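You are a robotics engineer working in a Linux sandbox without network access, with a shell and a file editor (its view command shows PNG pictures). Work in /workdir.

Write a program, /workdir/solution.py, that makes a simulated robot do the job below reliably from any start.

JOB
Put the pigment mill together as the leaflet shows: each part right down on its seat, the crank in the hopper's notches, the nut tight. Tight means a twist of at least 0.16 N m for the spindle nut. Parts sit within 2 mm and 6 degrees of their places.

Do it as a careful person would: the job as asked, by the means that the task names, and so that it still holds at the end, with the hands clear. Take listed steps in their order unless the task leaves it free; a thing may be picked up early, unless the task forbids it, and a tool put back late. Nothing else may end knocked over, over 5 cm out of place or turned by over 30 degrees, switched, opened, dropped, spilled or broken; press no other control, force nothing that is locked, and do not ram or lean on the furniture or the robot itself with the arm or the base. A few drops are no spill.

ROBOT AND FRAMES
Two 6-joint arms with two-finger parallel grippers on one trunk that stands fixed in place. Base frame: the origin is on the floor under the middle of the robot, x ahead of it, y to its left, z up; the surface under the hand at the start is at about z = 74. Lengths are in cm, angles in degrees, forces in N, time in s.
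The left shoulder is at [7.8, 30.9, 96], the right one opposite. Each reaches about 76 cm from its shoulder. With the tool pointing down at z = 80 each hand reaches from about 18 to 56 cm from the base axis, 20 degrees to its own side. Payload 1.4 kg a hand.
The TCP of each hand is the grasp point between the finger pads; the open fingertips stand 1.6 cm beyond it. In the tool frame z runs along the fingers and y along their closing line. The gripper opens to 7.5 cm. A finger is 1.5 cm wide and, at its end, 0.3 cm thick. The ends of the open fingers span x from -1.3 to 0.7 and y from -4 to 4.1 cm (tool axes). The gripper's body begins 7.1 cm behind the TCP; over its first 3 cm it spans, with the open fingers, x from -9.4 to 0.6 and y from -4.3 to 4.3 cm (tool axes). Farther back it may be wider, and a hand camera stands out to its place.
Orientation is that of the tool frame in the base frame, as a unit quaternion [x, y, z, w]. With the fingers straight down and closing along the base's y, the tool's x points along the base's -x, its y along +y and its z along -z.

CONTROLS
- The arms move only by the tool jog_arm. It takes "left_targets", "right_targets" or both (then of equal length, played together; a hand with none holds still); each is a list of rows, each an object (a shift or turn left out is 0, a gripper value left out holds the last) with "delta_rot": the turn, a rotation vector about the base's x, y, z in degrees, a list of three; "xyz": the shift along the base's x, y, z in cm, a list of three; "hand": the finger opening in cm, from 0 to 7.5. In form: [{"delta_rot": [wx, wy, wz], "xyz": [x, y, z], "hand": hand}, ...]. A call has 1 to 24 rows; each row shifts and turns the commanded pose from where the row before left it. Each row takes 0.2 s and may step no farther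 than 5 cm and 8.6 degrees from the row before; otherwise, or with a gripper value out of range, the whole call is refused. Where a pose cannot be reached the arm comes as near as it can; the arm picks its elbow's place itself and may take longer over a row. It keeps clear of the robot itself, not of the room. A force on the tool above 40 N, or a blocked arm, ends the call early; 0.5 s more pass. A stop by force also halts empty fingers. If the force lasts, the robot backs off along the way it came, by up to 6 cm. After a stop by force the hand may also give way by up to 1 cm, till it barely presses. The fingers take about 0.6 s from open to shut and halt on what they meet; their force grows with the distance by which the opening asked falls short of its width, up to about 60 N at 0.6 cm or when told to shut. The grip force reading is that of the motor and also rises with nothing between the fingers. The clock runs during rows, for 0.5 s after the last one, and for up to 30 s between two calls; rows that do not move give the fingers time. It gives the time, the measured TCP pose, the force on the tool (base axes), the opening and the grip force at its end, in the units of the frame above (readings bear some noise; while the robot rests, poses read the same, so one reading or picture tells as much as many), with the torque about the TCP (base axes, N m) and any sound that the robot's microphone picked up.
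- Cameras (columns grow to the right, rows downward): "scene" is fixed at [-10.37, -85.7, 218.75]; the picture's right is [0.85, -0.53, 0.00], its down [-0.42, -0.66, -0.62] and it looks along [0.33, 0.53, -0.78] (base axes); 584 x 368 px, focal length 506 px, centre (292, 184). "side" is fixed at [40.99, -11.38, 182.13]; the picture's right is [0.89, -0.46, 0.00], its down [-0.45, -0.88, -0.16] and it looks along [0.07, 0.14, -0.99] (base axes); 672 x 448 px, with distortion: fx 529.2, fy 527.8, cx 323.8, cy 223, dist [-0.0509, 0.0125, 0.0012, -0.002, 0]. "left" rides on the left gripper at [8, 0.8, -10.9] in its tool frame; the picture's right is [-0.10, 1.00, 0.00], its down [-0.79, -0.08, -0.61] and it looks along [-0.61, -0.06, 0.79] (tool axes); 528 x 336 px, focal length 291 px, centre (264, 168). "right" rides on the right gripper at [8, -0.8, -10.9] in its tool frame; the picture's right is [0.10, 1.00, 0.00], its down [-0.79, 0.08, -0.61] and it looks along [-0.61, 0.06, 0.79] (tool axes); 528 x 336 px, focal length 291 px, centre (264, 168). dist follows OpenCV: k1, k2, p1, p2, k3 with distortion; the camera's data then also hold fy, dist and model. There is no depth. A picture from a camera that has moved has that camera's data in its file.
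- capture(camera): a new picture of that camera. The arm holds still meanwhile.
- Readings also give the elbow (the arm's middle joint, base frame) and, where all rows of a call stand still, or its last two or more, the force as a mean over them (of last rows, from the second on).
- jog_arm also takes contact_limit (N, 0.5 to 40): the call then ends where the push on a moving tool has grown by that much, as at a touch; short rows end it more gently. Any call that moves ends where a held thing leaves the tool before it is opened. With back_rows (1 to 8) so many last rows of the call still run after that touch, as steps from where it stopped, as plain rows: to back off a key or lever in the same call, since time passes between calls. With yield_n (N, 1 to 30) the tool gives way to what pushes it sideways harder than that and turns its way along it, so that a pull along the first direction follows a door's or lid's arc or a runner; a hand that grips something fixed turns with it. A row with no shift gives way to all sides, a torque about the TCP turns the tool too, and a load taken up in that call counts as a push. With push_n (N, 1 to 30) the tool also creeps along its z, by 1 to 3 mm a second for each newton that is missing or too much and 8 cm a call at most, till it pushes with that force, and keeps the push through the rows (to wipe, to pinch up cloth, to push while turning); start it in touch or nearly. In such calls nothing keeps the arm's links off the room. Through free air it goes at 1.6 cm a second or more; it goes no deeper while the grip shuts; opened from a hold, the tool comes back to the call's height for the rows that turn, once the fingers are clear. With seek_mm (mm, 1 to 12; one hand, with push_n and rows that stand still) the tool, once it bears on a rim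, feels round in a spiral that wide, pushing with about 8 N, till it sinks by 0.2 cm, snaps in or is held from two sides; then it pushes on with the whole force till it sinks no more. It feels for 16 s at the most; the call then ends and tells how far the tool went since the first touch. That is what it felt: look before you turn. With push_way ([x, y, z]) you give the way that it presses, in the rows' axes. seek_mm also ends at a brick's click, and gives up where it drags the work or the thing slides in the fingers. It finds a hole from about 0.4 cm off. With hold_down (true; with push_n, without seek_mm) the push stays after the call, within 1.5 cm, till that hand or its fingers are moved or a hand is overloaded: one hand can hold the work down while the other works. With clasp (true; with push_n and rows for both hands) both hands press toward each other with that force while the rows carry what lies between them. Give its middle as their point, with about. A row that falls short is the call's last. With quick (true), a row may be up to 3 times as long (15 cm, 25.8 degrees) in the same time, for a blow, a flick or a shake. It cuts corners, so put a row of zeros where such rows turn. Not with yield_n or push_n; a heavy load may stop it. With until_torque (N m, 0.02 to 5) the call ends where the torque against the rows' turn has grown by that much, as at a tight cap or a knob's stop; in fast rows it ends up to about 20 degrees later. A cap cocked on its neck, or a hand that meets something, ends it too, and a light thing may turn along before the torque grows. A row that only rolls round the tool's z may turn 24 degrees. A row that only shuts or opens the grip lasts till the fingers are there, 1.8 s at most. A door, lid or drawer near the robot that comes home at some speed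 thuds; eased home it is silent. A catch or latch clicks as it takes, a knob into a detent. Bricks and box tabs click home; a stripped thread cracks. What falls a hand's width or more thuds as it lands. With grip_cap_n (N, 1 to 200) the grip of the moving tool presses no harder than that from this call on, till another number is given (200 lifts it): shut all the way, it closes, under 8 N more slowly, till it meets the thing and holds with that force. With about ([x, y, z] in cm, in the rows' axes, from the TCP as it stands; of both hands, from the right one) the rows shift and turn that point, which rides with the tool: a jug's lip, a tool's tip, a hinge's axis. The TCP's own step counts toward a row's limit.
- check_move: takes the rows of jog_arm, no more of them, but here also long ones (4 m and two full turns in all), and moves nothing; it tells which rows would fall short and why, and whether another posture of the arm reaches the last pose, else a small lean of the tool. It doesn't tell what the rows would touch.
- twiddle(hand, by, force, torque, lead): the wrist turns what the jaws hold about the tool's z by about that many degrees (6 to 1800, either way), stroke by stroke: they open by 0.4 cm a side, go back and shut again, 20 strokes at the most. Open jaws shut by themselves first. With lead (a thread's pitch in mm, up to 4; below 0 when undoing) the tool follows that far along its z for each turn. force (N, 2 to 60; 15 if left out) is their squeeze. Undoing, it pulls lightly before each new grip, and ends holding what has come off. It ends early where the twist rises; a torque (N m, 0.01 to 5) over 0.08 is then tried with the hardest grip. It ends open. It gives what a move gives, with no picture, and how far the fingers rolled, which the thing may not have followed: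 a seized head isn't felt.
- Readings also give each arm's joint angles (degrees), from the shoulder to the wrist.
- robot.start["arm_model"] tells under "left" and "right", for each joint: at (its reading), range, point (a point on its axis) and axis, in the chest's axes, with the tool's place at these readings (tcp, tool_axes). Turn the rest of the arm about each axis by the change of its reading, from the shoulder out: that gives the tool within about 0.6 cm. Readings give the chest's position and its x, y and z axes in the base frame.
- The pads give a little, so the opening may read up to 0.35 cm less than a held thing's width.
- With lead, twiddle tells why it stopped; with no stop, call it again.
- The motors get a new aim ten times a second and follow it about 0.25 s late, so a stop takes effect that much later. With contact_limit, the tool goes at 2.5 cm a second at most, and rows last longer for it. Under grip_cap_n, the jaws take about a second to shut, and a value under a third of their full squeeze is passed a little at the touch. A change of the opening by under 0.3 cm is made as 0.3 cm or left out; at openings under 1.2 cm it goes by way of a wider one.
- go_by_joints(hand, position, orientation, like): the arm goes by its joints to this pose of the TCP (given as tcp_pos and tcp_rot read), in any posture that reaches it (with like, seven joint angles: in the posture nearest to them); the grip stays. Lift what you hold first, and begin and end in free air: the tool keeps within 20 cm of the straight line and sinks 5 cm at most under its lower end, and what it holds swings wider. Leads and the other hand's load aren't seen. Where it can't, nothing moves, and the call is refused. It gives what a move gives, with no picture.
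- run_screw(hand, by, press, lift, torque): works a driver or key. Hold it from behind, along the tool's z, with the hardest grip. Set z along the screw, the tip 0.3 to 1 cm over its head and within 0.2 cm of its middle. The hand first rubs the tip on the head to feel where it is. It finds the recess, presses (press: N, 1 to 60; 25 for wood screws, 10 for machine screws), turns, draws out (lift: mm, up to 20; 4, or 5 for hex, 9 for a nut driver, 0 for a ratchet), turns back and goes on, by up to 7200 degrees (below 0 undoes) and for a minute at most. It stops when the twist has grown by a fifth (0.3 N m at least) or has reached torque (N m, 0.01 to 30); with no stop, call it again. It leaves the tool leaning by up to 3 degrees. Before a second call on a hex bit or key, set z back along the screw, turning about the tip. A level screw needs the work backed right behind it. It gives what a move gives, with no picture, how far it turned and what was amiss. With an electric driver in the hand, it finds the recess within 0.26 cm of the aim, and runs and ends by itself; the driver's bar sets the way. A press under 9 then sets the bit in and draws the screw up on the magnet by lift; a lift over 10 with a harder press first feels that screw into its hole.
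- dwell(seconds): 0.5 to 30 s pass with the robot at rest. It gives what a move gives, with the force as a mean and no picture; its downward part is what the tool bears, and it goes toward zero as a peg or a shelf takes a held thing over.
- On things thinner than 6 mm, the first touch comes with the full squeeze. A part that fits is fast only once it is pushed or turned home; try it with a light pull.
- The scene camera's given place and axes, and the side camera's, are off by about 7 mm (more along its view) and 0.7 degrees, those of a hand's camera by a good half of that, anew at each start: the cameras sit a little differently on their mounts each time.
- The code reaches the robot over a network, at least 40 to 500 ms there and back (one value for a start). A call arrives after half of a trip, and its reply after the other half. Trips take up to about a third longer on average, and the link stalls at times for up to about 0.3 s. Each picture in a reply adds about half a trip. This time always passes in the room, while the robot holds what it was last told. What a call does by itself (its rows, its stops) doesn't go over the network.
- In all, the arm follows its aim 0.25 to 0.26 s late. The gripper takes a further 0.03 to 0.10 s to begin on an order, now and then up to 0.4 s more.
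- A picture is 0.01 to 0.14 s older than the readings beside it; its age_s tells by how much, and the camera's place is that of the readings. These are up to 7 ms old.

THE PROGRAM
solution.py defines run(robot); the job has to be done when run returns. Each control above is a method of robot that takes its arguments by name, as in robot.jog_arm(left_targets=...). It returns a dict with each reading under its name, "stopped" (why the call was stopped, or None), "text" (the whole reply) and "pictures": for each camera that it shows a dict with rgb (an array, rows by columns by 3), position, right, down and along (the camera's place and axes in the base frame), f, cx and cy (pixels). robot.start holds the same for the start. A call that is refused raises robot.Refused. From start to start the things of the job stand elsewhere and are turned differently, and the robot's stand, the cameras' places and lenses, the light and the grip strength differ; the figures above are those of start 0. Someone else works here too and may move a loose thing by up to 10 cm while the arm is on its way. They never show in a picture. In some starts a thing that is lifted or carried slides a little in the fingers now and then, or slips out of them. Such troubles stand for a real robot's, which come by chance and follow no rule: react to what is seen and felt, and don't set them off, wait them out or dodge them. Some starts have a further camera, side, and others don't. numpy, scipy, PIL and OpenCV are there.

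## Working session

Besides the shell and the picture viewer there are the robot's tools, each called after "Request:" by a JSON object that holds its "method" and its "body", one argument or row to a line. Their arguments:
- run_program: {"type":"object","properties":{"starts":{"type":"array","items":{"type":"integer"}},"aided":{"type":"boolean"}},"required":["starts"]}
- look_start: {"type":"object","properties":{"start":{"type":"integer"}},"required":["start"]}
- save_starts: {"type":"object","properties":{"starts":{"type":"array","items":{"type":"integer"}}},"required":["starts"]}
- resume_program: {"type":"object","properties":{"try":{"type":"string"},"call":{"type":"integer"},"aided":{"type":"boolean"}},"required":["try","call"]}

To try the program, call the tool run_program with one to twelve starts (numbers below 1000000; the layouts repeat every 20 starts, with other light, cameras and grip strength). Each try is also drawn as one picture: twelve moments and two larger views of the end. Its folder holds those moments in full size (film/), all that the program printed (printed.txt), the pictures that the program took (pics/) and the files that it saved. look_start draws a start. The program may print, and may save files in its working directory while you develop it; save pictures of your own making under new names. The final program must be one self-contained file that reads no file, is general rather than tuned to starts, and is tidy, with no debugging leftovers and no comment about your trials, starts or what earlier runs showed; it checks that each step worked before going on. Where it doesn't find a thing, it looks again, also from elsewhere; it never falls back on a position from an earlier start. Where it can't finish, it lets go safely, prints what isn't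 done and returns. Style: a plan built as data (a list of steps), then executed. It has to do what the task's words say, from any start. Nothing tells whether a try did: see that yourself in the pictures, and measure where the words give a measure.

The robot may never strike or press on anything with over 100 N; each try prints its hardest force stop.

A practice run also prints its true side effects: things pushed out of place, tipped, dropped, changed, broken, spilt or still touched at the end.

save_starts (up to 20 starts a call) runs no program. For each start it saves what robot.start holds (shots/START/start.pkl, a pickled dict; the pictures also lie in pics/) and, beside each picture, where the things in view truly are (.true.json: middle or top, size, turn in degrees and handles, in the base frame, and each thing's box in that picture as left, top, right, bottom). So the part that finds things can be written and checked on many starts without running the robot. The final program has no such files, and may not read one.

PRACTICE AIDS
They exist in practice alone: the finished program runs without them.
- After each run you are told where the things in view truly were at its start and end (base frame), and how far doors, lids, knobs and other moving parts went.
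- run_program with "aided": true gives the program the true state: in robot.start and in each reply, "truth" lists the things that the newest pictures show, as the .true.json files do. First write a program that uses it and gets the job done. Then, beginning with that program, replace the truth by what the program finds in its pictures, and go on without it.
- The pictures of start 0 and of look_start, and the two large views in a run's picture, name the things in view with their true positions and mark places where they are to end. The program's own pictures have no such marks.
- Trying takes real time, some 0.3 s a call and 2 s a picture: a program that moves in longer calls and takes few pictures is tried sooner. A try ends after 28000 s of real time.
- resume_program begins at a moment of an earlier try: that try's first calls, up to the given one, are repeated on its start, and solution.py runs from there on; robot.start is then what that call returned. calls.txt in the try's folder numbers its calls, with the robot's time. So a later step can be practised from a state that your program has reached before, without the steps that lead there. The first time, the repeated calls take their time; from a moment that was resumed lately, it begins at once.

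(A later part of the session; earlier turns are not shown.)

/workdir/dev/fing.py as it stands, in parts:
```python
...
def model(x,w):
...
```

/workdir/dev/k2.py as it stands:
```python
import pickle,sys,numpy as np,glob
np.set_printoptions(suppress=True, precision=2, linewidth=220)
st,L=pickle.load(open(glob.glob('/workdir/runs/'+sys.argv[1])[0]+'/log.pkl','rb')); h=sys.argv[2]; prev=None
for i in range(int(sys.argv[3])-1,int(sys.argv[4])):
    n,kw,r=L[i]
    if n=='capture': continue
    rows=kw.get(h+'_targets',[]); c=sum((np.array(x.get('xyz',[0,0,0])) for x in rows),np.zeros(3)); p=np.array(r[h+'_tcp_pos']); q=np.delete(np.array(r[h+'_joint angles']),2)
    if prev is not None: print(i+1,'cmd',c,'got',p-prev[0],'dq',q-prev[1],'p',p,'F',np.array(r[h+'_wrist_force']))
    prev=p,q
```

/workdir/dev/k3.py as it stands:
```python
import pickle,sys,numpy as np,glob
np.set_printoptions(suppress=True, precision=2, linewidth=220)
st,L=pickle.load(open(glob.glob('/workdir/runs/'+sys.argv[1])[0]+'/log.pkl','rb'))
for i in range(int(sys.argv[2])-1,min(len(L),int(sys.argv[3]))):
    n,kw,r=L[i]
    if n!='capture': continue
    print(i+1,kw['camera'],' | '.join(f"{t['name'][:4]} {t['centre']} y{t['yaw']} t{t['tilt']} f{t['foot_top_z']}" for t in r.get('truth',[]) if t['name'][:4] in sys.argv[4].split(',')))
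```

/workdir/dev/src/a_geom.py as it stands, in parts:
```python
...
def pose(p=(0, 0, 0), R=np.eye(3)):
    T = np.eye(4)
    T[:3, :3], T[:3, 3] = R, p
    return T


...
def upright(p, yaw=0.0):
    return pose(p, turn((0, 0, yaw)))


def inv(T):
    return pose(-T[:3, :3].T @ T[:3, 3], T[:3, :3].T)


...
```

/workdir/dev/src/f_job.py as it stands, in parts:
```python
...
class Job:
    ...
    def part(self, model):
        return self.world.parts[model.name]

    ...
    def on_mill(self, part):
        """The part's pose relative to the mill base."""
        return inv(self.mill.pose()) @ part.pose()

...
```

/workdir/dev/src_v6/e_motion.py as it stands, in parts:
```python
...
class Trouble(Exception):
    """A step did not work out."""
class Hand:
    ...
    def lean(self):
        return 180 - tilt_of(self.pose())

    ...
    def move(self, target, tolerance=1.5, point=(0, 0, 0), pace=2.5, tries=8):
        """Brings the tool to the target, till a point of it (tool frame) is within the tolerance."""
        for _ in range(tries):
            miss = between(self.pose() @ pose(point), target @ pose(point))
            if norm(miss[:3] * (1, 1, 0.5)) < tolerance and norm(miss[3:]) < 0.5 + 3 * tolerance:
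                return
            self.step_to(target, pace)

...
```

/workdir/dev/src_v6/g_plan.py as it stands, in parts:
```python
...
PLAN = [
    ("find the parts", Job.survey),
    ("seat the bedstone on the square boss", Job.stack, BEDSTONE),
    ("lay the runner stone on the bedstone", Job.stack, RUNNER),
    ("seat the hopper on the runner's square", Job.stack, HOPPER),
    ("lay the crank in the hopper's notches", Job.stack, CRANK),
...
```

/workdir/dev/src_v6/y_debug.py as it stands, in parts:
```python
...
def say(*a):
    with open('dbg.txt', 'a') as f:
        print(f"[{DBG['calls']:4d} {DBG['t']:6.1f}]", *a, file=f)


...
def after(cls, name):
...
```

```bash
cd /workdir/dev; cat > src/z_stress.py <<'E'

RNG = [None]
plain_settle, plain_bring, plain_stir, plain_thread = Job.settle, Job.bring, Job.stir, Job.thread_on
ST = dict(bias=None, fail=set(), back=set(), noStir=False)


def s_settle(job, hand, fitting, yaw):
    rng = RNG[0]
    if not fitting.key:
        return plain_settle(job, hand, fitting, yaw)
    a, r = rng.uniform(0, 6.28), rng.choice([0, 0.35, 0.45])
    dy = rng.choice([-1, 1]) * rng.uniform(4, 7) * (rng.random() < 0.7 or r == 0)
    if fitting.model.name not in ST['fail'] and rng.random() < 0.25:
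        dy = 25
    ST['fail'].add(fitting.model.name)
    ST['bias'] = np.array([r * math.cos(a), r * math.sin(a), 0])
    say('STRESS', fitting.model.name, ST['bias'], round(dy, 1))
    try:
        return plain_settle(job, hand, fitting, yaw + dy)
    finally:
        ST['bias'] = None


def s_bring(job, hand, part, height, yaw, tolerance, tries=10):
    if ST['bias'] is not None and tries == 4:
        b, ST['bias'] = ST['bias'], None
        return hand.move(job.mill.pose() @ upright(b + (0, 0, height), yaw) @ inv(part.local), tolerance, part.local[:3, 3], tries=tries)
    return plain_bring(job, hand, part, height, yaw, tolerance, tries)


def s_thread(job, hand, fitting, yaw):
    plain_thread(job, hand, fitting, yaw)
    if fitting.model.name not in ST['back'] and RNG[0].random() < 0.12:
        ST['back'].add(fitting.model.name)
        raise Trouble('STRESS put back')


Job.settle, Job.bring, Job.thread_on = s_settle, s_bring, s_thread
PLAN[:] = PLAN[:5]
dbg_run = run


def run(robot):
    RNG[0] = np.random.default_rng(int(abs(sum(robot.start['left_tcp_pos'])) * 100))
    dbg_run(robot)
E
cat >> src/y_debug.py <<'E'


@after(Job, 'stir')
def _(job, r, hand, part, yaw, sweep):
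    say('    STIR', sweep, 'sank', round(r, 2), job.on_mill(part)[:3, 3], hand.arm.force, 'lean', round(hand.lean()))
E
./mkd.sh z_stress.py
```

```text
1786 solution.py
```

Request:
{"method": "run_program", "body": {
  "starts": [53,22,44,40,49,45,57,46,58,43,52,61],
  "aided": true
}}

```text
start 53: the program ran to its end; ended at 556 s after 435 calls; force stops 0; side effects: none; picture: runs/019_start53/film.png
truly, at the start (base frame, cm): bedstone middle [52.0, 15.0, 76.3], turned -70.0 degrees; runner stone middle [52.0, -18.5, 76.8], turned -55.0 degrees; copper hopper middle [52.8, 25.5, 77.0], turned -30.0 degrees; crank middle [59.8, -29.0, 78.1], turned -90.0 degrees; spindle nut middle [51.4, -29.0, 76.0], turned -90.0 degrees; mill base middle [54.4, -2.0, 82.3], turned -90.0 degrees; kit board middle [57.8, -2.0, 75.0], turned -90.0 degrees
truly, at the end (base frame, cm): bedstone middle [54.6, -2.0, 80.9], turned -88.0 degrees; runner stone middle [54.6, -2.0, 83.4], turned -90.0 degrees; copper hopper middle [54.6, -2.0, 85.8], turned -88.0 degrees; crank middle [54.6, -2.6, 88.9], turned -90.0 degrees; spindle nut middle [51.4, -29.0, 76.0], turned -90.0 degrees; mill base middle [54.6, -2.0, 82.3], turned -90.0 degrees; kit board middle [57.8, -2.0, 75.0], turned -90.0 degrees
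Trouble with the crank: the crank is not on its seat.
The mill is put together.

start 22: the program ran to its end; ended at 637 s after 610 calls; force stops 0; side effects: none; picture: runs/019_start22/film.png
truly, at the start (base frame, cm): bedstone middle [52.0, 15.0, 76.3], turned -70.0 degrees; runner stone middle [52.0, -18.5, 76.8], turned -55.0 degrees; copper hopper middle [52.8, 25.5, 77.0], turned -30.0 degrees; crank middle [59.8, -29.0, 78.1], turned -90.0 degrees; spindle nut middle [51.4, -29.0, 76.0], turned -90.0 degrees
truly, at the end (base frame, cm): bedstone middle [54.7, -2.1, 80.9], turned -87.0 degrees; runner stone middle [54.7, -2.1, 83.4], turned -101.0 degrees; copper hopper middle [54.7, -2.1, 85.8], turned -104.0 degrees; crank middle [54.6, -2.6, 88.9], turned -104.0 degrees; spindle nut middle [51.4, -29.0, 76.0], turned -90.0 degrees; mill base middle [54.7, -2.1, 82.3], turned -90.0 degrees; kit board middle [57.8, -2.0, 75.0], turned -90.0 degrees
Trouble with the bedstone: STRESS put back.
Trouble with the copper hopper: lost sight of the copper hopper.
Trouble with the crank: the crank does not go down to its seat.
The mill is put together.

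start 44: the program ran to its end; ended at 558 s after 491 calls; force stops 0; side effects: none; picture: runs/019_start44/film.png
truly, at the start (base frame, cm): bedstone middle [52.0, 15.0, 76.3], turned -70.0 degrees; runner stone middle [52.0, -18.5, 76.8], turned -55.0 degrees; copper hopper middle [52.8, 25.5, 77.0], turned -30.0 degrees; crank middle [59.8, -29.0, 78.1], turned -90.0 degrees; spindle nut middle [51.4, -29.0, 76.0], turned -90.0 degrees
truly, at the end (base frame, cm): bedstone middle [54.5, -2.0, 80.9], turned -90.0 degrees; runner stone middle [54.4, -2.0, 83.4], turned -92.0 degrees; copper hopper middle [54.4, -2.0, 85.8], turned -95.0 degrees; crank middle [54.3, -2.5, 88.9], turned -97.0 degrees; spindle nut middle [51.4, -29.0, 76.0], turned -90.0 degrees; mill base middle [54.4, -2.0, 82.3], turned -90.0 degrees; kit board middle [57.8, -2.0, 75.0], turned -90.0 degrees
Trouble with the copper hopper: STRESS put back.
Trouble with the crank: the crank is not on its seat.
Trouble with the crank: the crank is not on its seat.
The mill is put together.

start 40: the program ran to its end; ended at 496 s after 449 calls; force stops 0; side effects: none; picture: runs/019_start40/film.png
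truly, at the start (base frame, cm): bedstone middle [52.0, 15.0, 76.3], turned -70.0 degrees; runner stone middle [52.0, -18.5, 76.8], turned -55.0 degrees; copper hopper middle [52.8, 25.5, 77.0], turned -30.0 degrees; crank middle [59.8, -29.0, 78.1], turned -90.0 degrees; spindle nut middle [51.4, -29.0, 76.0], turned -90.0 degrees
truly, at the end (base frame, cm): bedstone middle [54.4, -2.0, 80.9], turned -91.0 degrees; runner stone middle [54.4, -2.0, 83.4], turned -91.0 degrees; copper hopper middle [54.4, -2.0, 85.8], turned -94.0 degrees; crank middle [54.3, -2.6, 88.9], turned -96.0 degrees; spindle nut middle [51.4, -29.0, 76.0], turned -90.0 degrees; mill base middle [54.4, -2.0, 82.3], turned -90.0 degrees; kit board middle [57.8, -2.0, 75.0], turned -90.0 degrees
Trouble with the copper hopper: lost sight of the copper hopper.
Trouble with the crank: the crank is not on its seat.
The mill is put together.

start 49: the program ran to its end; ended at 611 s after 654 calls; force stops 0; side effects: none; picture: runs/019_start49/film.png
truly, at the start (base frame, cm): bedstone middle [52.0, 15.0, 76.3], turned -70.0 degrees; runner stone middle [52.0, -18.5, 76.8], turned -55.0 degrees; copper hopper middle [52.8, 25.5, 77.0], turned -30.0 degrees; crank middle [59.8, -29.0, 78.1], turned -90.0 degrees; spindle nut middle [51.4, -29.0, 76.0], turned -90.0 degrees
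truly, at the end (base frame, cm): bedstone middle [54.5, -2.0, 80.9], turned -88.0 degrees; runner stone middle [54.5, -1.9, 83.4], turned -91.0 degrees; copper hopper middle [54.5, -1.9, 85.8], turned -94.0 degrees; crank middle [54.4, -2.4, 88.9], turned -95.0 degrees; spindle nut middle [51.4, -29.0, 76.0], turned -90.0 degrees; mill base middle [54.5, -2.0, 82.3], turned -90.0 degrees; kit board middle [57.8, -2.0, 75.0], turned -90.0 degrees
Trouble with the bedstone: the left hand was stopped: stopped in row 8 (left hand): the held thing left the tool; the commanded pose is now the measured one.
Trouble with the runner stone: the right hand was stopped: stopped in row 3 (right hand): the held thing left the tool; the commanded pose is now the measured one.
Trouble with the copper hopper: the copper hopper does not go down to its seat.
Trouble with the crank: the crank does not go down to its seat.
The mill is put together.

start 45: the program ran to its end; ended at 531 s after 566 calls; force stops 0; side effects: none; picture: runs/019_start45/film.png
truly, at the start (base frame, cm): bedstone middle [52.0, 15.0, 76.3], turned -70.0 degrees; runner stone middle [52.0, -18.5, 76.8], turned -55.0 degrees; copper hopper middle [52.8, 25.5, 77.0], turned -30.0 degrees; crank middle [59.8, -29.0, 78.1], turned -90.0 degrees; spindle nut middle [51.4, -29.0, 76.0], turned -90.0 degrees
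truly, at the end (base frame, cm): bedstone middle [54.6, -2.1, 80.9], turned -87.0 degrees; runner stone middle [54.7, -2.1, 83.4], turned -62.0 degrees; copper hopper middle [54.7, -2.1, 85.8], turned -59.0 degrees; crank middle [55.0, -2.5, 88.9], turned -57.0 degrees; spindle nut middle [51.4, -29.0, 76.0], turned -90.0 degrees; mill base middle [54.6, -2.1, 82.3], turned -90.0 degrees; kit board middle [57.8, -2.0, 75.0], turned -90.0 degrees
Trouble with the bedstone: the bedstone does not go down to its seat.
Trouble with the copper hopper: STRESS put back.
The mill is put together.

start 57: the program ran to its end; ended at 858 s after 645 calls; force stops 0; side effects: none; picture: runs/019_start57/film.png
truly, at the start (base frame, cm): bedstone middle [52.0, 15.0, 76.3], turned -70.0 degrees; runner stone middle [52.0, -18.5, 76.8], turned -55.0 degrees; copper hopper middle [52.8, 25.5, 77.0], turned -30.0 degrees; crank middle [59.8, -29.0, 78.1], turned -90.0 degrees; spindle nut middle [51.4, -29.0, 76.0], turned -90.0 degrees
truly, at the end (base frame, cm): bedstone middle [54.7, -2.0, 80.9], turned -87.0 degrees; runner stone middle [54.7, -2.0, 83.4], turned -66.0 degrees; copper hopper middle [54.7, -2.0, 85.8], turned -65.0 degrees; crank middle [54.8, -2.5, 88.9], turned -67.0 degrees; spindle nut middle [51.4, -29.0, 76.0], turned -90.0 degrees; mill base middle [54.7, -2.0, 82.3], turned -90.0 degrees; kit board middle [57.8, -2.0, 75.0], turned -90.0 degrees
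Trouble with the bedstone: the bedstone does not go down to its seat.
Trouble with the runner stone: STRESS put back.
Trouble with the copper hopper: the copper hopper has turned too far in the fingers.
The mill is put together.

start 46: the program ran to its end; ended at 638 s after 672 calls; force stops 0; side effects: none; picture: runs/019_start46/film.png
truly, at the start (base frame, cm): bedstone middle [52.0, 15.0, 76.3], turned -70.0 degrees; runner stone middle [52.0, -18.5, 76.8], turned -55.0 degrees; copper hopper middle [52.8, 25.5, 77.0], turned -30.0 degrees; crank middle [59.8, -29.0, 78.1], turned -90.0 degrees; spindle nut middle [51.4, -29.0, 76.0], turned -90.0 degrees
truly, at the end (base frame, cm): bedstone middle [54.5, -1.8, 80.9], turned -97.0 degrees; runner stone middle [54.6, -1.8, 83.4], turned -92.0 degrees; copper hopper middle [54.5, -1.8, 85.8], turned -93.0 degrees; crank middle [54.5, -2.4, 88.9], turned -95.0 degrees; spindle nut middle [51.4, -29.0, 76.0], turned -90.0 degrees; mill base middle [54.5, -1.8, 82.3], turned -97.0 degrees; kit board middle [57.8, -2.0, 75.0], turned -90.0 degrees
Trouble with the bedstone: the bedstone does not go down to its seat.
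Trouble with the runner stone: STRESS put back.
Trouble with the copper hopper: lost sight of the copper hopper.
The mill is put together.

start 58: the program ran to its end; ended at 839 s after 685 calls; force stops 0; side effects: none; picture: runs/019_start58/film.png
truly, at the start (base frame, cm): bedstone middle [52.0, 15.0, 76.3], turned -70.0 degrees; runner stone middle [52.0, -18.5, 76.8], turned -55.0 degrees; copper hopper middle [52.8, 25.5, 77.0], turned -30.0 degrees; crank middle [59.8, -29.0, 78.1], turned -90.0 degrees; spindle nut middle [51.4, -29.0, 76.0], turned -90.0 degrees
truly, at the end (base frame, cm): bedstone middle [54.5, -1.9, 80.9], turned -87.0 degrees; runner stone middle [54.6, -1.9, 83.4], turned -86.0 degrees; copper hopper middle [54.6, -1.8, 85.8], turned -85.0 degrees; crank middle [54.6, -2.4, 88.9], turned -86.0 degrees; spindle nut middle [51.4, -29.0, 76.0], turned -90.0 degrees; mill base middle [54.5, -1.9, 82.3], turned -90.0 degrees; kit board middle [57.8, -2.0, 75.0], turned -90.0 degrees
Trouble with the bedstone: STRESS put back.
Trouble with the runner stone: the right hand was stopped: stopped in row 5 (right hand): the held thing left the tool; the commanded pose is now the measured one.
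Trouble with the runner stone: the right hand was stopped: stopped in row 6 (right hand): the held thing left the tool; the commanded pose is now the measured one.
Trouble with the copper hopper: the left hand was stopped: stopped in row 5 (left hand): the held thing left the tool; the commanded pose is now the measured one.
Trouble with the copper hopper: the left hand was stopped: stopped in row 1 (left hand): the held thing left the tool; the commanded pose is now the measured one.
Trouble with the crank: the crank is not on its seat.
Trouble with the crank: the crank is not on its seat.
The mill is put together.

start 43: the program ran to its end; ended at 518 s after 452 calls; force stops 0; side effects: none; picture: runs/019_start43/film.png
truly, at the start (base frame, cm): bedstone middle [52.0, 15.0, 76.3], turned -70.0 degrees; runner stone middle [52.0, -18.5, 76.8], turned -55.0 degrees; copper hopper middle [52.8, 25.5, 77.0], turned -30.0 degrees; crank middle [59.8, -29.0, 78.1], turned -90.0 degrees; spindle nut middle [51.4, -29.0, 76.0], turned -90.0 degrees
truly, at the end (base frame, cm): bedstone middle [54.7, -2.1, 80.9], turned -89.0 degrees; runner stone middle [54.7, -2.1, 83.4], turned -90.0 degrees; copper hopper middle [54.8, -2.2, 85.8], turned -89.0 degrees; crank middle [54.7, -2.6, 88.9], turned -89.0 degrees; spindle nut middle [51.4, -29.0, 76.0], turned -90.0 degrees; mill base middle [54.7, -2.1, 82.3], turned -89.0 degrees; kit board middle [57.8, -2.0, 75.0], turned -90.0 degrees
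Trouble with the bedstone: the bedstone does not go down to its seat.
The mill is put together.

start 52: the program ran to its end; ended at 423 s after 361 calls; force stops 0; side effects: none; picture: runs/019_start52/film.png
truly, at the start (base frame, cm): bedstone middle [52.0, 15.0, 76.3], turned -70.0 degrees; runner stone middle [52.0, -18.5, 76.8], turned -55.0 degrees; copper hopper middle [52.8, 25.5, 77.0], turned -30.0 degrees; crank middle [59.8, -29.0, 78.1], turned -90.0 degrees; spindle nut middle [51.4, -29.0, 76.0], turned -90.0 degrees
truly, at the end (base frame, cm): bedstone middle [54.6, -1.9, 80.9], turned -97.0 degrees; runner stone middle [54.6, -1.9, 83.4], turned -90.0 degrees; copper hopper middle [54.6, -1.9, 85.8], turned -90.0 degrees; crank middle [54.6, -2.5, 88.9], turned -90.0 degrees; spindle nut middle [51.4, -29.0, 76.0], turned -90.0 degrees; mill base middle [54.6, -1.9, 82.3], turned -94.0 degrees; kit board middle [57.8, -2.0, 75.0], turned -90.0 degrees
Trouble with the bedstone: the left hand was stopped: stopped in row 3 (left hand): the held thing left the tool; the commanded pose is now the measured one.
Trouble with the crank: STRESS put back.
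The mill is put together.

start 61: the program ran to its end; ended at 612 s after 480 calls; force stops 0; side effects: none; picture: runs/019_start61/film.png
truly, at the start (base frame, cm): bedstone middle [52.0, 15.0, 76.3], turned -70.0 degrees; runner stone middle [52.0, -18.5, 76.8], turned -55.0 degrees; copper hopper middle [52.8, 25.5, 77.0], turned -30.0 degrees; crank middle [59.8, -29.0, 78.1], turned -90.0 degrees; spindle nut middle [51.4, -29.0, 76.0], turned -90.0 degrees
truly, at the end (base frame, cm): bedstone middle [54.5, -1.9, 80.9], turned -88.0 degrees; runner stone middle [54.5, -1.9, 83.4], turned -79.0 degrees; copper hopper middle [54.5, -1.9, 85.8], turned -76.0 degrees; crank middle [54.7, -2.4, 88.9], turned -77.0 degrees; spindle nut middle [51.4, -29.0, 76.0], turned -90.0 degrees; mill base middle [54.5, -2.0, 82.3], turned -90.0 degrees; kit board middle [57.8, -2.0, 75.0], turned -90.0 degrees
Trouble with the copper hopper: the copper hopper is not in the left hand.
Trouble with the crank: the crank does not go down to its seat.
The mill is put together.
```

```bash
cd /workdir/runs; for s in 53 44 40 58; do echo == $s; sed -n '/PLAN crank/,$p' 019_start$s/dbg.txt | grep -v "confirm\|approach" | cut -c1-200 | sed -n '/STRESS/,$p' | head -44; done
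```

```text
== 53
[ 306  395.0] STRESS crank [ 0.24 -0.25  0.  ] 5.6
[ 307  398.0]     sink 12.31 behind 0.0 [0.01 0.05] [-0.4 -0.7  0.8]
[ 310  399.2]    crank rel [ 0.09  0.03 12.32] yaw -91.4 (mill -0.6) tilt [0.04 0.06] TRUE [54.5, -2.5, 89.6] yaw -91.0 tilt 1 foot 87.6 F [ 0.2 -0.3  0.5] w 1.68
[ 315  406.9]     sink 11.86 behind 0.61 [ 0.67 -0.08] [-5.9 -2.5 10.1]
[ 319  409.1]    crank rel [ 0.08  0.04 12.33] yaw -80.1 (mill -0.6) tilt [ 1.78 -1.55] TRUE [54.6, -2.5, 89.6] yaw -79.0 tilt 2 foot 87.3 F [-5.2 -2.4 10.1] w 1.68
[ 327  422.0]     STIR 4 sank 0.0 [ 0.27 -0.06 12.36] [-0.3 -0.5  0.3] lean 38
[ 327  422.0]     sink 12.36 behind 0.61 [ 0.27 -0.06] [-0.3 -0.5  0.3]
[ 330  423.1]    crank rel [-0.03 -0.02 12.32] yaw -83.8 (mill -0.5) tilt [ 0.22 -0.36] TRUE [54.5, -2.6, 89.5] yaw -83.0 tilt 1 foot 87.4 F [-0.2 -0.5  1. ] w 1.68
[ 334  429.9]     sink 12.46 behind 0.0 [-0.17  0.  ] [2.  1.6 1.5]
[ 337  430.9]    crank rel [-0.02 -0.01 12.3 ] yaw -86.1 (mill -0.5) tilt [0.43 0.24] TRUE [54.5, -2.6, 89.6] yaw -86.0 tilt 1 foot 87.5 F [1.9 1.3 1.4] w 1.68
[ 343  439.9]     sink 11.93 behind 0.4 [ 0.05 -0.04] [-2.  -1.  12.8]
[ 346  441.1]    crank rel [ 0.02  0.01 12.28] yaw -85.2 (mill -0.5) tilt [-0.19 -0.62] TRUE [54.6, -2.6, 89.5] yaw -84.0 tilt 0 foot 87.5 F [-2.7 -0.9 11.4] w 1.68
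[ 349  447.6]     STIR 7 sank 0.48 [-0.02  0.   11.79] [ 0.2 -0.9  5. ] lean 38
[ 353  452.0]     sink 11.36 behind 0.61 [ 0.11 -0.06] [-4.8 -2.4 20.7]
[ 356  453.1]    crank rel [ 0.08 -0.03 11.64] yaw -91.0 (mill -0.4) tilt [ 0.97 -0.88] TRUE [54.5, -2.6, 88.9] yaw -90.0 tilt 1 foot 86.8 F [-4.9 -2.8 18. ] w 1.68
[ 362  460.8] PRINT Trouble with the crank: the crank is not on its seat.
[ 363  460.8] 86 left watch mill 0.65 beds 0.62 runn 0.63 copp 0.66 cran 0.69 spin 0.54
[ 372  473.1] 89 right reach_in mill 0.60 runn 0.56 copp 0.59 cran 0.71
[ 375  478.7] STRESS crank [-0.19 -0.3   0.  ] 4.4
[ 375  478.7]     sink 11.98 behind 0.0 [0.06 0.  ] [-3.8 -2.   0.7]
[ 378  479.7]    crank rel [ 0.05  0.01 11.99] yaw -101.9 (mill -0.2) tilt [ 5.31 -4.77] TRUE [54.4, -2.7, 89.2] yaw -102.0 tilt 6 foot 86.4 F [-3.5 -2.   1.8] w 1.72
[ 385  489.9]     sink 12.06 behind 0.41 [ 0.03 -0.18] [-2.2 -0.3  8.6]
[ 388  491.0]    crank rel [ 0.06  0.01 12.23] yaw -85.9 (mill -0.3) tilt [ 0.62 -1.38] TRUE [54.6, -2.6, 89.5] yaw -86.0 tilt 1 foot 87.4 F [-2.5 -1.4  7.9] w 1.68
[ 396  503.6]     STIR 4 sank 0.04 [ 0.04 -0.14 12.18] [-6.9 -3.   3.2] lean 39
[ 398  505.8]     sink 11.93 behind 0.54 [ 0.19 -0.21] [-1.4 -0.8 12.8]
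[ 401  506.9]    crank rel [ 0.04  0.02 12.32] yaw -85.8 (mill -0.3) tilt [ 1.77 -0.9 ] TRUE [54.6, -2.6, 89.5] yaw -86.0 tilt 2 foot 87.3 F [-2.5 -1.  10.5] w 1.68
[ 404  512.3]     sink 12.69 behind 0.0 [-0.09 -0.01] [6.1 4.1 0.3]
[ 406  512.3]    crank rel [-0.06 -0.03 12.26] yaw -87.3 (mill -0.3) tilt [-0.72  0.25] TRUE [54.5, -2.6, 89.5] yaw -87.0 tilt 1 foot 87.4 F [6.1 4.1 0.3] w 1.68
[ 413  522.0]     sink 11.8 behind 0.34 [-0.06 -0.11] [-4.8 -1.5 12.4]
[ 415  522.0]    crank rel [ 0.06  0.01 12.23] yaw -87.0 (mill -0.3) tilt [ 0.45 -0.8 ] TRUE [54.6, -2.6, 89.5] yaw -87.0 tilt 0 foot 87.5 F [-4.8 -1.5 12.4] w 1.68
[ 419  530.2]     STIR 7 sank 0.43 [ 0.19 -0.11 11.81] [-2.5  0.2  1.2] lean 38
[ 422  533.8]     sink 11.45 behind 0.47 [ 0.25 -0.13] [-5.6 -2.  16.6]
[ 425  534.9]    crank rel [ 0.04  0.02 11.69] yaw -85.8 (mill -0.3) tilt [ 0.24 -0.64] TRUE [54.7, -2.6, 88.9] yaw -85.0 tilt 1 foot 86.8 F [-7.  -0.7 15.2] w 1.68
[ 431  543.1]    crank rel [ 0.    0.01 11.65] yaw -86.3 (mill -0.4) tilt [-0.02 -0.07] TRUE [54.6, -2.6, 88.9] yaw -90.0 tilt 0 foot 86.9 F [-0.7 -0.8 -0.2] w 6.9
[ 431  543.1] SAVED 4
[ 431  543.1] PRINT The mill is put together.
== 44
[ 390  446.9] STRESS crank [-0.  0.  0.] 25
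[ 391  449.7]     sink 12.53 behind 0.0 [0.02 0.11] [-0.8 -0.6  0.3]
[ 394  450.6]    crank rel [ 0.03  0.07 12.52] yaw -95.3 (mill 1.5) tilt [ 0.38 -0.2 ] TRUE [54.4, -2.5, 89.8] yaw -97.0 tilt 1 foot 87.7 F [-0.1  0.1  0.1] w 1.68
[ 402  461.1]     sink 11.85 behind 0.61 [1.2  0.47] [-1.1 -0.6  7.6]
[ 405  462.0]    crank rel [ 1.33  0.44 11.93] yaw -71.0 (mill 1.6) tilt [ 1.01 -2.9 ] TRUE [54.8, -2.5, 89.6] yaw -63.0 tilt 3 foot 87.2 F [-1.4 -1.   6.9] w 1.65
[ 411  468.9] PRINT Trouble with the crank: the crank is not on its seat.
[ 412  468.9] 97 left watch mill 0.70 beds 0.45 runn 0.69 copp 0.69 cran 0.69 spin 0.54
[ 419  477.4] 100 right reach_in mill 0.70 runn 0.69 copp 0.67 cran 0.78
[ 424  484.1] STRESS crank [-0.25 -0.24  0.  ] 6.4
[ 424  484.1]     sink 12.25 behind 0.0 [-0.04  0.05] [5.  2.4 0.4]
[ 426  484.1]    crank rel [-0.    0.01 12.22] yaw -60.6 (mill 1.8) tilt [ 0.72 -0.68] TRUE [54.6, -2.5, 89.5] yaw -62.0 tilt 0 foot 87.5 F [5.  2.4 0.4] w 1.68
[ 434  494.1]     sink 11.75 behind 0.52 [ 0.2  -0.15] [-2.9 -2.4 11.3]
[ 437  495.1]    crank rel [ 0.06  0.02 12.34] yaw -86.1 (mill 1.8) tilt [ 1.94 -0.43] TRUE [54.5, -2.6, 89.6] yaw -88.0 tilt 2 foot 87.3 F [-3.4 -1.6 10.1] w 1.68
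[ 445  506.1]     STIR 4 sank 0.5 [-0.08 -0.04 11.84] [ 4.8  1.6 -0.1] lean 41
[ 447  508.0]     sink 11.46 behind 0.26 [-0.01 -0.12] [-2.4 -0.4 13.9]
[ 450  508.9]    crank rel [ 0.   -0.01 11.65] yaw -88.4 (mill 1.8) tilt [ 0.06 -0.24] TRUE [54.4, -2.5, 88.9] yaw -90.0 tilt 1 foot 86.9 F [-1.8 -1.  11.8] w 1.68
[ 456  515.7] PRINT Trouble with the crank: the crank is not on its seat.
[ 457  515.7] 109 left watch mill 0.70 beds 0.56 runn 0.67 copp 0.68 cran 0.76 spin 0.57
[ 465  525.5] 112 right reach_in mill 0.65 beds 0.41 runn 0.64 copp 0.62 cran 0.74
[ 468  530.3] STRESS crank [-0.24 -0.38  0.  ] 6.1
[ 468  530.3]     sink 11.99 behind 0.0 [0.04 0.08] [-5.2 -2.6 -0.1]
[ 470  530.3]    crank rel [ 0.07  0.05 11.94] yaw -95.3 (mill 1.8) tilt [ 6.5  -1.06] TRUE [54.4, -2.7, 89.2] yaw -97.0 tilt 7 foot 86.4 F [-5.2 -2.6 -0.1] w 1.68
[ 478  539.9]     sink 11.6 behind 0.24 [-0.11 -0.22] [0.7 0.6 6.4]
[ 481  540.9]    crank rel [ 0.   -0.01 11.61] yaw -89.6 (mill 1.8) tilt [ 0.26 -0.74] TRUE [54.4, -2.6, 88.9] yaw -92.0 tilt 0 foot 86.9 F [-0.1  1.8  5.6] w 1.68
[ 487  547.5]    crank rel [-0.04 -0.01 11.63] yaw -95.5 (mill 1.8) tilt [-0.03 -0.09] TRUE [54.3, -2.5, 88.9] yaw -97.0 tilt 0 foot 86.9 F [ 0.2 -0.2  0.3] w 6.9
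[ 487  547.5] SAVED 4
[ 487  547.5] PRINT The mill is put together.
== 40
[ 378  417.8] STRESS crank [0.33 0.12 0.  ] 25
[ 379  420.3]     sink 12.43 behind 0.0 [0.05 0.03] [-1.5 -0.3  0.1]
[ 382  421.2]    crank rel [ 0.03  0.06 12.42] yaw -97.6 (mill 0.2) tilt [-0.04  0.22] TRUE [54.5, -2.5, 89.7] yaw -98.0 tilt 1 foot 87.7 F [-0.2  0.4  1. ] w 1.69
[ 391  431.7]     sink 11.56 behind 0.55 [1.31 0.51] [-1.9 -1.2  3.9]
[ 395  433.6]    crank rel [ 1.34  0.4  11.55] yaw -73.1 (mill 0.2) tilt [ 0.97 -2.43] TRUE [54.9, -2.4, 89.2] yaw -66.0 tilt 11 foot 86.5 F [-1.4 -1.7  4.1] w 1.66
[ 401  440.2] PRINT Trouble with the crank: the crank is not on its seat.
[ 402  440.2] 92 left watch mill 0.72 beds 0.63 runn 0.65 copp 0.63 cran 0.66 spin 0.60
[ 411  450.0] 95 right reach_in mill 0.64 runn 0.62 copp 0.61 cran 0.70
[ 414  454.7] STRESS crank [ 0.45 -0.01  0.  ] 0.0
[ 414  454.7]     sink 11.99 behind 0.0 [-0.06  0.03] [-3.5 -1.4  0.1]
[ 416  454.7]    crank rel [-0.02  0.01 11.94] yaw -66.4 (mill 0.4) tilt [6.91 1.45] TRUE [54.7, -2.6, 89.2] yaw -67.0 tilt 7 foot 86.4 F [-3.5 -1.4  0.1] w 1.69
[ 424  464.5]     sink 11.73 behind 0.5 [ 1.31 -0.13] [-3.2 -2.1  6.8]
[ 427  465.4]    crank rel [ 0.63  0.47 11.91] yaw -109.1 (mill 0.4) tilt [ 1.94 14.28] TRUE [54.8, -2.5, 89.4] yaw -93.0 tilt 12 foot 86.8 F [-4.  -2.5  7.6] w 1.66
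[ 435  477.0]     STIR 4 sank 0.0 [ 0.19  0.09 12.08] [3.3 4.1 2.6] lean 61
[ 435  477.0]     sink 12.08 behind 0.5 [0.19 0.09] [3.3 4.1 2.6]
[ 439  478.8]    crank rel [ 0.1  -0.02 11.8 ] yaw -92.0 (mill 0.4) tilt [-0.1   0.87] TRUE [54.2, -2.6, 89.2] yaw -85.0 tilt 11 foot 86.9 F [3.  4.2 0.1] w 1.66
[ 445  485.4]    crank rel [ 0.01 -0.   11.64] yaw -92.7 (mill 0.3) tilt [-0.05 -0.02] TRUE [54.3, -2.6, 88.9] yaw -96.0 tilt 0 foot 86.9 F [ 0.2 -0.7 -1.1] w 6.91
[ 445  485.4] SAVED 4
[ 445  485.4] PRINT The mill is put together.
== 58
[ 504  633.1] STRESS crank [0. 0. 0.] 4.5
[ 505  635.9]     sink 12.45 behind 0.0 [-0.06  0.  ] [0.2 0.3 0.6]
[ 508  636.9]    crank rel [-0.03 -0.01 12.46] yaw -94.5 (mill 1.4) tilt [ 0.23 -0.02] TRUE [54.4, -2.6, 89.7] yaw -96.0 tilt 1 foot 87.6 F [-2.  -1.2 -0.5] w 1.69
[ 516  647.0]     sink 11.83 behind 0.57 [ 0.72 -0.01] [-2.4 -0.8  9.1]
[ 519  648.0]    crank rel [ 0.06  0.03 12.35] yaw -85.2 (mill 1.4) tilt [ 2.77 -2.65] TRUE [54.5, -2.6, 89.6] yaw -86.0 tilt 4 foot 87.2 F [-2.5 -1.1  7.9] w 1.67
[ 527  660.2]     STIR 4 sank 0.0 [ 0.22  0.04 12.45] [ 2.8 -0.3  2. ] lean 38
[ 527  660.2]     sink 12.45 behind 0.57 [0.22 0.04] [ 2.8 -0.3  2. ]
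[ 530  661.2]    crank rel [-0.04 -0.02 12.3 ] yaw -87.5 (mill 1.4) tilt [-1.04 -3.1 ] TRUE [54.4, -2.6, 89.5] yaw -89.0 tilt 2 foot 87.4 F [3.8 0.4 1.1] w 1.65
[ 534  667.5]     sink 12.42 behind 0.0 [-0.52 -0.08] [ 4.9  2.7 -0.1]
[ 537  668.5]    crank rel [-0.01 -0.03 12.12] yaw -92.6 (mill 1.4) tilt [-1.64 -4.22] TRUE [54.3, -2.5, 89.4] yaw -94.0 tilt 4 foot 87.2 F [4.7 2.8 0.2] w 1.65
[ 547  680.6]     sink 11.15 behind 0.43 [0.04 0.01] [ 0.7 -0.6 11.3]
[ 550  681.6]    crank rel [ 0.03  0.03 11.92] yaw -89.5 (mill 1.5) tilt [ 5.64 -1.63] TRUE [54.4, -2.6, 89.2] yaw -90.0 tilt 6 foot 86.5 F [ 0.9 -2.  10.6] w 1.69
[ 557  693.7]     STIR 7 sank 0.36 [ 0.16 -0.09 11.56] [-2.1 -3.6  8.1] lean 30
[ 560  696.7]     sink 11.32 behind 0.57 [ 0.3 -0.1] [-0.5 -1.3 20.6]
[ 563  697.8]    crank rel [ 0.05 -0.01 11.62] yaw -93.5 (mill 1.6) tilt [ 0.7  -1.26] TRUE [54.4, -2.5, 88.9] yaw -94.0 tilt 0 foot 86.8 F [-0.7 -2.2 20. ] w 1.67
[ 570  706.3] PRINT Trouble with the crank: the crank is not on its seat.
[ 571  706.3] 128 left watch mill 0.70 beds 0.55 runn 0.65 copp 0.67 cran 0.74 spin 0.47
[ 580  718.0] 131 right reach_in mill 0.58 beds 0.33? runn 0.57 copp 0.58 cran 0.71
[ 583  723.3] STRESS crank [-0.22 -0.28  0.  ] 4.6
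[ 583  723.3]     sink 11.96 behind 0.0 [ 0.09 -0.03] [-2.8 -2.4  2. ]
[ 586  724.3]    crank rel [ 0.07  0.03 11.97] yaw -104.6 (mill 1.7) tilt [ 4.85 -4.92] TRUE [54.3, -2.6, 89.2] yaw -106.0 tilt 6 foot 86.4 F [-1.2 -2.   1.5] w 1.69
[ 593  733.7]     sink 11.98 behind 0.39 [-0.09 -0.27] [-2.  -0.8  8.2]
[ 596  734.8]    crank rel [ 0.03  0.01 12.27] yaw -90.3 (mill 1.7) tilt [ 0.88 -3.3 ] TRUE [54.4, -2.6, 89.5] yaw -91.0 tilt 3 foot 87.3 F [-2.5 -0.8  8.5] w 1.69
[ 604  746.4]     STIR 4 sank 0.08 [ 0.03 -0.13 12.2 ] [-2.   0.   2.4] lean 37
[ 606  748.5]     sink 11.72 behind 0.36 [0.   0.06] [-2.  -2.4  9.3]
[ 608  748.5]    crank rel [ 0.01  0.02 12.04] yaw -90.6 (mill 1.7) tilt [3.48 0.76] TRUE [54.5, -2.5, 89.3] yaw -92.0 tilt 4 foot 86.8 F [-2.  -2.4  9.3] w 1.69
[ 611  753.4]     sink 12.65 behind 0.0 [-0.04 -0.01] [-0.2 -0.5 -1.9]
[ 614  754.4]    crank rel [-0.05 -0.03 12.34] yaw -89.5 (mill 1.8) tilt [-1.54  0.38] TRUE [54.4, -2.5, 89.6] yaw -91.0 tilt 2 foot 87.3 F [ 0.   0.  -2.1] w 1.67
[ 622  764.6]     sink 11.81 behind 0.46 [-0.04  0.03] [-3.1 -2.6 11.1]
[ 625  765.6]    crank rel [ 0.08  0.03 12.1 ] yaw -90.3 (mill 1.7) tilt [ 1.74 -0.6 ] TRUE [54.5, -2.5, 89.4] yaw -92.0 tilt 1 foot 87.2 F [-2.7 -0.7  9.6] w 1.69
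[ 630  774.3]     STIR 7 sank 0.41 [ 0.02  0.13 11.7 ] [-2.9 -2.6  7.1] lean 39
[ 633  777.4]     sink 11.32 behind 0.5 [0.12 0.15] [-7.2 -4.3 18.6]
[ 636  778.4]    crank rel [ 0.03  0.02 11.61] yaw -82.2 (mill 1.7) tilt [ 0.08 -1.14] TRUE [54.6, -2.4, 88.9] yaw -83.0 tilt 1 foot 86.9 F [-5.8 -5.3 19.9] w 1.69
[ 642  785.4] PRINT Trouble with the crank: the crank is not on its seat.
[ 643  785.4] 146 left watch mill 0.70 beds 0.49 runn 0.68 copp 0.66 cran 0.71 spin 0.56
[ 650  794.6] 149 right reach_in mill 0.59 beds 0.38 runn 0.59 copp 0.61 cran 0.69
[ 656  802.8] STRESS crank [0. 0. 0.] 4.5
[ 656  802.8]     sink 11.96 behind 0.0 [0.04 0.04] [1.2 1.1 1.6]
[ 658  802.8]    crank rel [ 0.03  0.03 11.95] yaw -86.6 (mill 1.7) tilt [ 6.74 -0.91] TRUE [54.6, -2.6, 89.1] yaw -88.0 tilt 6 foot 86.4 F [1.2 1.1 1.6] w 1.67
[ 663  809.9]     sink 12.01 behind 0.46 [ 0.15 -0.01] [-3.3 -2.8  8.7]
[ 666  810.9]    crank rel [ 0.02  0.02 12.19] yaw -90.1 (mill 1.7) tilt [1.06 1.8 ] TRUE [54.6, -2.4, 89.5] yaw -92.0 tilt 3 foot 87.3 F [-3.7 -1.6  7.1] w 1.69
[ 668  814.9]     STIR 4 sank 0.38 [ 0.06 -0.11 11.81] [-4.6 -2.6 -2.3] lean 41
[ 672  819.0]     sink 11.26 behind 0.57 [0.51 0.13] [-6.  -4.1 14.4]
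[ 675  820.0]    crank rel [ 0.05  0.06 11.71] yaw -81.4 (mill 1.7) tilt [ 2.05 -0.88] TRUE [54.7, -2.4, 89.0] yaw -83.0 tilt 2 foot 86.7 F [-6.4 -4.7 13.8] w 1.67
```

```bash
cd /workdir/dev; export OMP_NUM_THREADS=1; python3 k2.py '019_start53' right 345 362;  python3 k3.py 019_start53 350 364 copp,cran; python3 k2.py '019_start44' right 444 456;  python3 k3.py 019_start44 445 458 copp,cran; python3 k2.py '019_start58' right 556 570;  python3 k3.py 019_start58 560 572 copp,cran;  python3 k2.py '019_start58' right 630 642;  python3 k3.py 019_start58 632 644 copp,cran
```

```text
348 cmd [0.96 0.02 0.13] got [0.63 0.07 0.03] dq [-1.  -0.4  1.1 -3.2 -3.8 -6.4] p [55.21 -8.11 90.46] F [-1.5 -1.2  7.6]
349 cmd [-1.83 -0.01 -0.15] got [-1.5   0.15 -0.57] dq [ 2.3  0.9 -1.3  5.7  7.3 13.5] p [53.71 -7.96 89.89] F [ 0.2 -0.9  5. ]
350 cmd [ 0.17  0.1  -0.63] got [-0.05  0.03 -0.17] dq [ 0.1  0.1  0.3 -0.3  0.5  0.5] p [53.66 -7.93 89.72] F [ 0.6 -1.1 13.9]
351 cmd [-0.   -0.   -0.35] got [ 0.02 -0.01 -0.08] dq [ 0.   0.1  0.1 -0.1  0.1  0. ] p [53.68 -7.94 89.64] F [-4.  -2.1 14.5]
352 cmd [-0.   -0.   -0.25] got [ 0.03 -0.03 -0.06] dq [ 0.   0.   0.1 -0.3  0.1  0. ] p [53.71 -7.97 89.58] F [-3.6 -1.6 19.9]
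353 cmd [-0.   -0.   -0.25] got [ 0.01 -0.03 -0.1 ] dq [ 0.  -0.2  0.6 -0.7  0.1  0. ] p [53.72 -8.   89.48] F [-4.8 -2.4 20.7]
354 cmd [0. 0. 0.] got [ 0.05 -0.03  0.  ] dq [-0.1  0.   0.  -0.1  0.   0. ] p [53.77 -8.03 89.48] F [-4.9 -2.8 18. ]
357 cmd [-0.13 -0.08  1.08] got [0.04 0.03 0.27] dq [ 0.  -0.2 -0.1  0.1  0.   0. ] p [53.81 -8.   89.75] F [-2.2 -1.7  6.8]
358 cmd [0. 0. 0.] got [-0.36 -0.27 -0.26] dq [0.1 0.  0.3 0.7 0.2 0. ] p [53.45 -8.27 89.49] F [-0.7 -1.2  5. ]
359 cmd [-3.46  0.55  4.07] got [-4.32  0.34  2.94] dq [ 2.9 -6.1  1.4  9.8  0.8  3. ] p [49.13 -7.93 92.43] F [ 3.1  2.  -0.3]
360 cmd [0. 0. 0.] got [-0.11 -0.06 -0.02] dq [0.1 0.  0.  0.4 0.1 0.1] p [49.02 -7.99 92.41] F [ 3.2  2.4 -1. ]
355 right copp [54.5, -2.0, 85.8] y-88.0 t0 f[84.1, 87.5] | cran [54.5, -2.6, 88.9] y-90.0 t1 f[86.8, 91.0]
356 left copp [54.5, -2.0, 85.8] y-88.0 t0 f[84.1, 87.5] | cran [54.5, -2.6, 88.9] y-90.0 t1 f[86.8, 91.0]
361 right copp [54.4, -2.0, 85.8] y-97.0 t0 f[84.1, 87.5] | cran [54.3, -2.7, 89.2] y-102.0 t6 f[86.4, 91.9]
362 left copp [54.4, -2.0, 85.8] y-97.0 t0 f[84.1, 87.5] | cran [54.3, -2.7, 89.2] y-102.0 t6 f[86.4, 91.9]
363 left copp [54.4, -2.0, 85.8] y-97.0 t0 f[84.1, 87.5] | cran [54.3, -2.7, 89.2] y-102.0 t6 f[86.4, 91.9]
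364 right copp [54.4, -2.0, 85.8] y-97.0 t0 f[84.1, 87.5] | cran [54.3, -2.7, 89.2] y-102.0 t6 f[86.4, 91.9]
445 cmd [0.69 0.22 0.03] got [ 0.33 -0.1  -0.12] dq [-0.4 -0.4  1.3 -2.6 -1.1 -4. ] p [54.13 -8.81 89.01] F [ 4.8  1.6 -0.1]
446 cmd [-0.06 -0.03 -0.81] got [ 0.06 -0.04 -0.18] dq [-0.1 -0.3  1.2 -1.5 -0.1 -0.8] p [54.19 -8.85 88.83] F [0.1 1.  6.7]
447 cmd [ 0.05  0.03 -0.53] got [ 0.06 -0.04 -0.19] dq [ 0.   0.   0.4 -0.6  0.  -0.3] p [54.25 -8.89 88.64] F [-2.4 -0.4 13.9]
448 cmd [0. 0. 0.] got [0.04 0.01 0.  ] dq [ 0.   0.   0.1 -0.3  0.1 -0.3] p [54.29 -8.88 88.64] F [-1.8 -1.  11.8]
451 cmd [-0.06 -0.03  0.87] got [0.01 0.05 0.21] dq [ 0.   0.  -0.4  0.5 -0.4  0. ] p [54.3  -8.83 88.85] F [ 0.3 -0.9  1.4]
452 cmd [0. 0. 0.] got [-0.36 -0.06 -0.13] dq [ 0.   0.  -0.2  1.1 -0.2 -0.1] p [53.94 -8.89 88.72] F [-4.5 -2.9  0.7]
453 cmd [-3.85  0.63  3.91] got [-4.31  0.89  3.1 ] dq [ 3.4 -6.2  2.1  8.5  0.4  2.7] p [49.63 -8.   91.82] F [ 2.4  1.4 -1.2]
454 cmd [0. 0. 0.] got [-0.12 -0.07  0.01] dq [ 0.  -0.1  0.   0.4  0.   0.1] p [49.51 -8.07 91.83] F [ 3.1  2.3 -0.4]
449 right copp [54.4, -2.1, 85.8] y-92.0 t0 f[84.1, 87.5] | cran [54.4, -2.6, 88.9] y-90.0 t1 f[86.9, 90.9]
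450 left copp [54.4, -2.1, 85.8] y-92.0 t0 f[84.1, 87.5] | cran [54.4, -2.5, 88.9] y-90.0 t1 f[86.9, 91.0]
455 right copp [54.4, -2.0, 85.8] y-93.0 t0 f[84.1, 87.5] | cran [54.4, -2.7, 89.2] y-98.0 t7 f[86.4, 92.0]
456 left copp [54.4, -2.0, 85.8] y-93.0 t0 f[84.1, 87.5] | cran [54.4, -2.7, 89.2] y-98.0 t7 f[86.4, 92.0]
457 left copp [54.4, -2.0, 85.8] y-93.0 t0 f[84.1, 87.5] | cran [54.4, -2.7, 89.2] y-98.0 t7 f[86.4, 92.0]
458 right copp [54.4, -2.0, 85.8] y-93.0 t0 f[84.1, 87.5] | cran [54.4, -2.7, 89.2] y-98.0 t7 f[86.4, 92.0]
557 cmd [-0.83 -0.12 -0.17] got [-0.8  -0.08 -0.05] dq [ 0.6  0.8 -1.7  4.4  2.9  9.6] p [53.81 -8.49 89.24] F [-2.1 -3.6  8.1]
558 cmd [ 0.27  0.15 -0.49] got [ 0.06  0.02 -0.08] dq [ 0.  -0.2  0.5 -0.6  0.2  0.1] p [53.87 -8.47 89.16] F [ 1.4 -0.4 15.3]
559 cmd [-0.   -0.   -0.25] got [ 0.    0.01 -0.05] dq [ 0.1 -0.1  0.5 -0.5  0.2  0.1] p [53.87 -8.46 89.11] F [ 1.3 -1.3 19.1]
560 cmd [-0.   -0.   -0.25] got [ 0.03 -0.02 -0.1 ] dq [ 0.  -0.2  0.5 -0.5  0.1  0. ] p [53.9  -8.48 89.01] F [-0.5 -1.3 20.6]
561 cmd [0. 0. 0.] got [0.02 0.   0.  ] dq [0.  0.  0.  0.  0.1 0. ] p [53.92 -8.48 89.01] F [-0.7 -2.2 20. ]
564 cmd [-0.24 -0.14  0.75] got [-0.04 -0.02  0.14] dq [ 0.  -0.2  0.2  0.1  0.   0.3] p [53.88 -8.5  89.15] F [-2.7 -3.4  9.7]
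565 cmd [0. 0. 0.] got [-0.3 -0.2 -0.3] dq [ 0.   0.7 -0.8  1.4  0.1 -0.1] p [53.58 -8.7  88.85] F [-4.3 -2.4  6.8]
566 cmd [-2.53  0.94  4.84] got [-3.9   0.49  3.49] dq [ 2.7 -3.6 -2.1 11.   0.3  2. ] p [49.68 -8.21 92.34] F [ 0.  -0.4 -2. ]
567 cmd [1.42 0.55 1.36] got [0.93 0.49 1.45] dq [-0.1 -1.  -1.2 -1.2  0.   1. ] p [50.61 -7.72 93.79] F [3.  2.8 0.2]
568 cmd [0. 0. 0.] got [0.1  0.06 0.01] dq [ 0.  -0.1  0.1 -0.3  0.1  0. ] p [50.71 -7.66 93.8 ] F [5.6 4.2 0.3]
562 right copp [54.4, -1.9, 85.8] y-92.0 t0 f[84.1, 87.5] | cran [54.4, -2.5, 88.9] y-94.0 t0 f[86.8, 91.0]
563 left copp [54.5, -1.9, 85.8] y-93.0 t0 f[84.1, 87.5] | cran [54.4, -2.5, 88.9] y-94.0 t0 f[86.8, 91.0]
569 right copp [54.4, -2.0, 85.8] y-101.0 t0 f[84.1, 87.5] | cran [54.2, -2.7, 89.2] y-106.0 t6 f[86.4, 91.9]
570 left copp [54.4, -2.0, 85.8] y-101.0 t0 f[84.1, 87.5] | cran [54.2, -2.7, 89.2] y-106.0 t6 f[86.4, 91.9]
571 left copp [54.4, -2.0, 85.8] y-101.0 t0 f[84.1, 87.5] | cran [54.2, -2.7, 89.2] y-106.0 t6 f[86.4, 91.9]
572 right copp [54.4, -2.0, 85.8] y-101.0 t0 f[84.1, 87.5] | cran [54.2, -2.7, 89.2] y-106.0 t6 f[86.4, 91.9]
631 cmd [-0.07 -0.03 -0.45] got [ 0.09  0.04 -0.21] dq [-0.1  0.1  0.6 -1.  -0.4 -0.6] p [54.85 -8.42 88.94] F [-3.7 -2.3 12.2]
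632 cmd [ 0.06  0.03 -0.36] got [ 0.03 -0.01 -0.09] dq [ 0.   0.   0.2 -0.4 -0.1 -0.2] p [54.88 -8.43 88.85] F [-7.9 -5.  14.8]
633 cmd [-0.   -0.   -0.25] got [ 0.07 -0.01 -0.11] dq [ 0.  -0.1  0.4 -0.6  0.  -0.3] p [54.95 -8.44 88.74] F [-7.2 -4.3 18.6]
634 cmd [0. 0. 0.] got [0.01 0.01 0.  ] dq [ 0.   0.   0.  -0.1 -0.1 -0.1] p [54.96 -8.43 88.74] F [-5.8 -5.3 19.9]
637 cmd [-0.08 -0.04  1.07] got [0.05 0.01 0.25] dq [ 0.   0.  -0.4  0.5  0.  -0.1] p [55.01 -8.42 88.99] F [-4.2 -4.7  4.6]
638 cmd [0. 0. 0.] got [-0.03 -0.15 -0.13] dq [-0.1  0.   0.2 -0.1  0.2 -0.7] p [54.98 -8.57 88.86] F [-2.5 -1.   1.4]
639 cmd [-3.56 -0.68  4.02] got [-3.6  -0.49  3.38] dq [ 1.7 -8.6  5.5  4.4  1.   0.5] p [51.38 -9.06 92.24] F [4.9 2.6 1.1]
640 cmd [0. 0. 0.] got [-0.13 -0.08 -0.02] dq [ 0.  -0.1  0.1  0.3  0.2  0. ] p [51.25 -9.14 92.22] F [ 5.2  2.  -0.2]
635 right copp [54.5, -1.9, 85.8] y-86.0 t0 f[84.1, 87.5] | cran [54.6, -2.4, 88.9] y-84.0 t0 f[86.9, 90.9]
636 left copp [54.5, -1.9, 85.8] y-85.0 t0 f[84.1, 87.5] | cran [54.6, -2.4, 88.9] y-83.0 t1 f[86.9, 90.9]
641 right copp [54.5, -1.9, 85.8] y-86.0 t0 f[84.1, 87.5] | cran [54.6, -2.6, 89.1] y-88.0 t6 f[86.4, 91.9]
642 left copp [54.5, -1.9, 85.8] y-86.0 t0 f[84.1, 87.5] | cran [54.6, -2.6, 89.1] y-88.0 t6 f[86.4, 91.9]
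643 left copp [54.5, -1.9, 85.8] y-86.0 t0 f[84.1, 87.5] | cran [54.6, -2.6, 89.1] y-88.0 t6 f[86.4, 91.9]
644 right copp [54.5, -1.9, 85.8] y-86.0 t0 f[84.1, 87.5] | cran [54.6, -2.6, 89.1] y-88.0 t6 f[86.4, 91.9]
```

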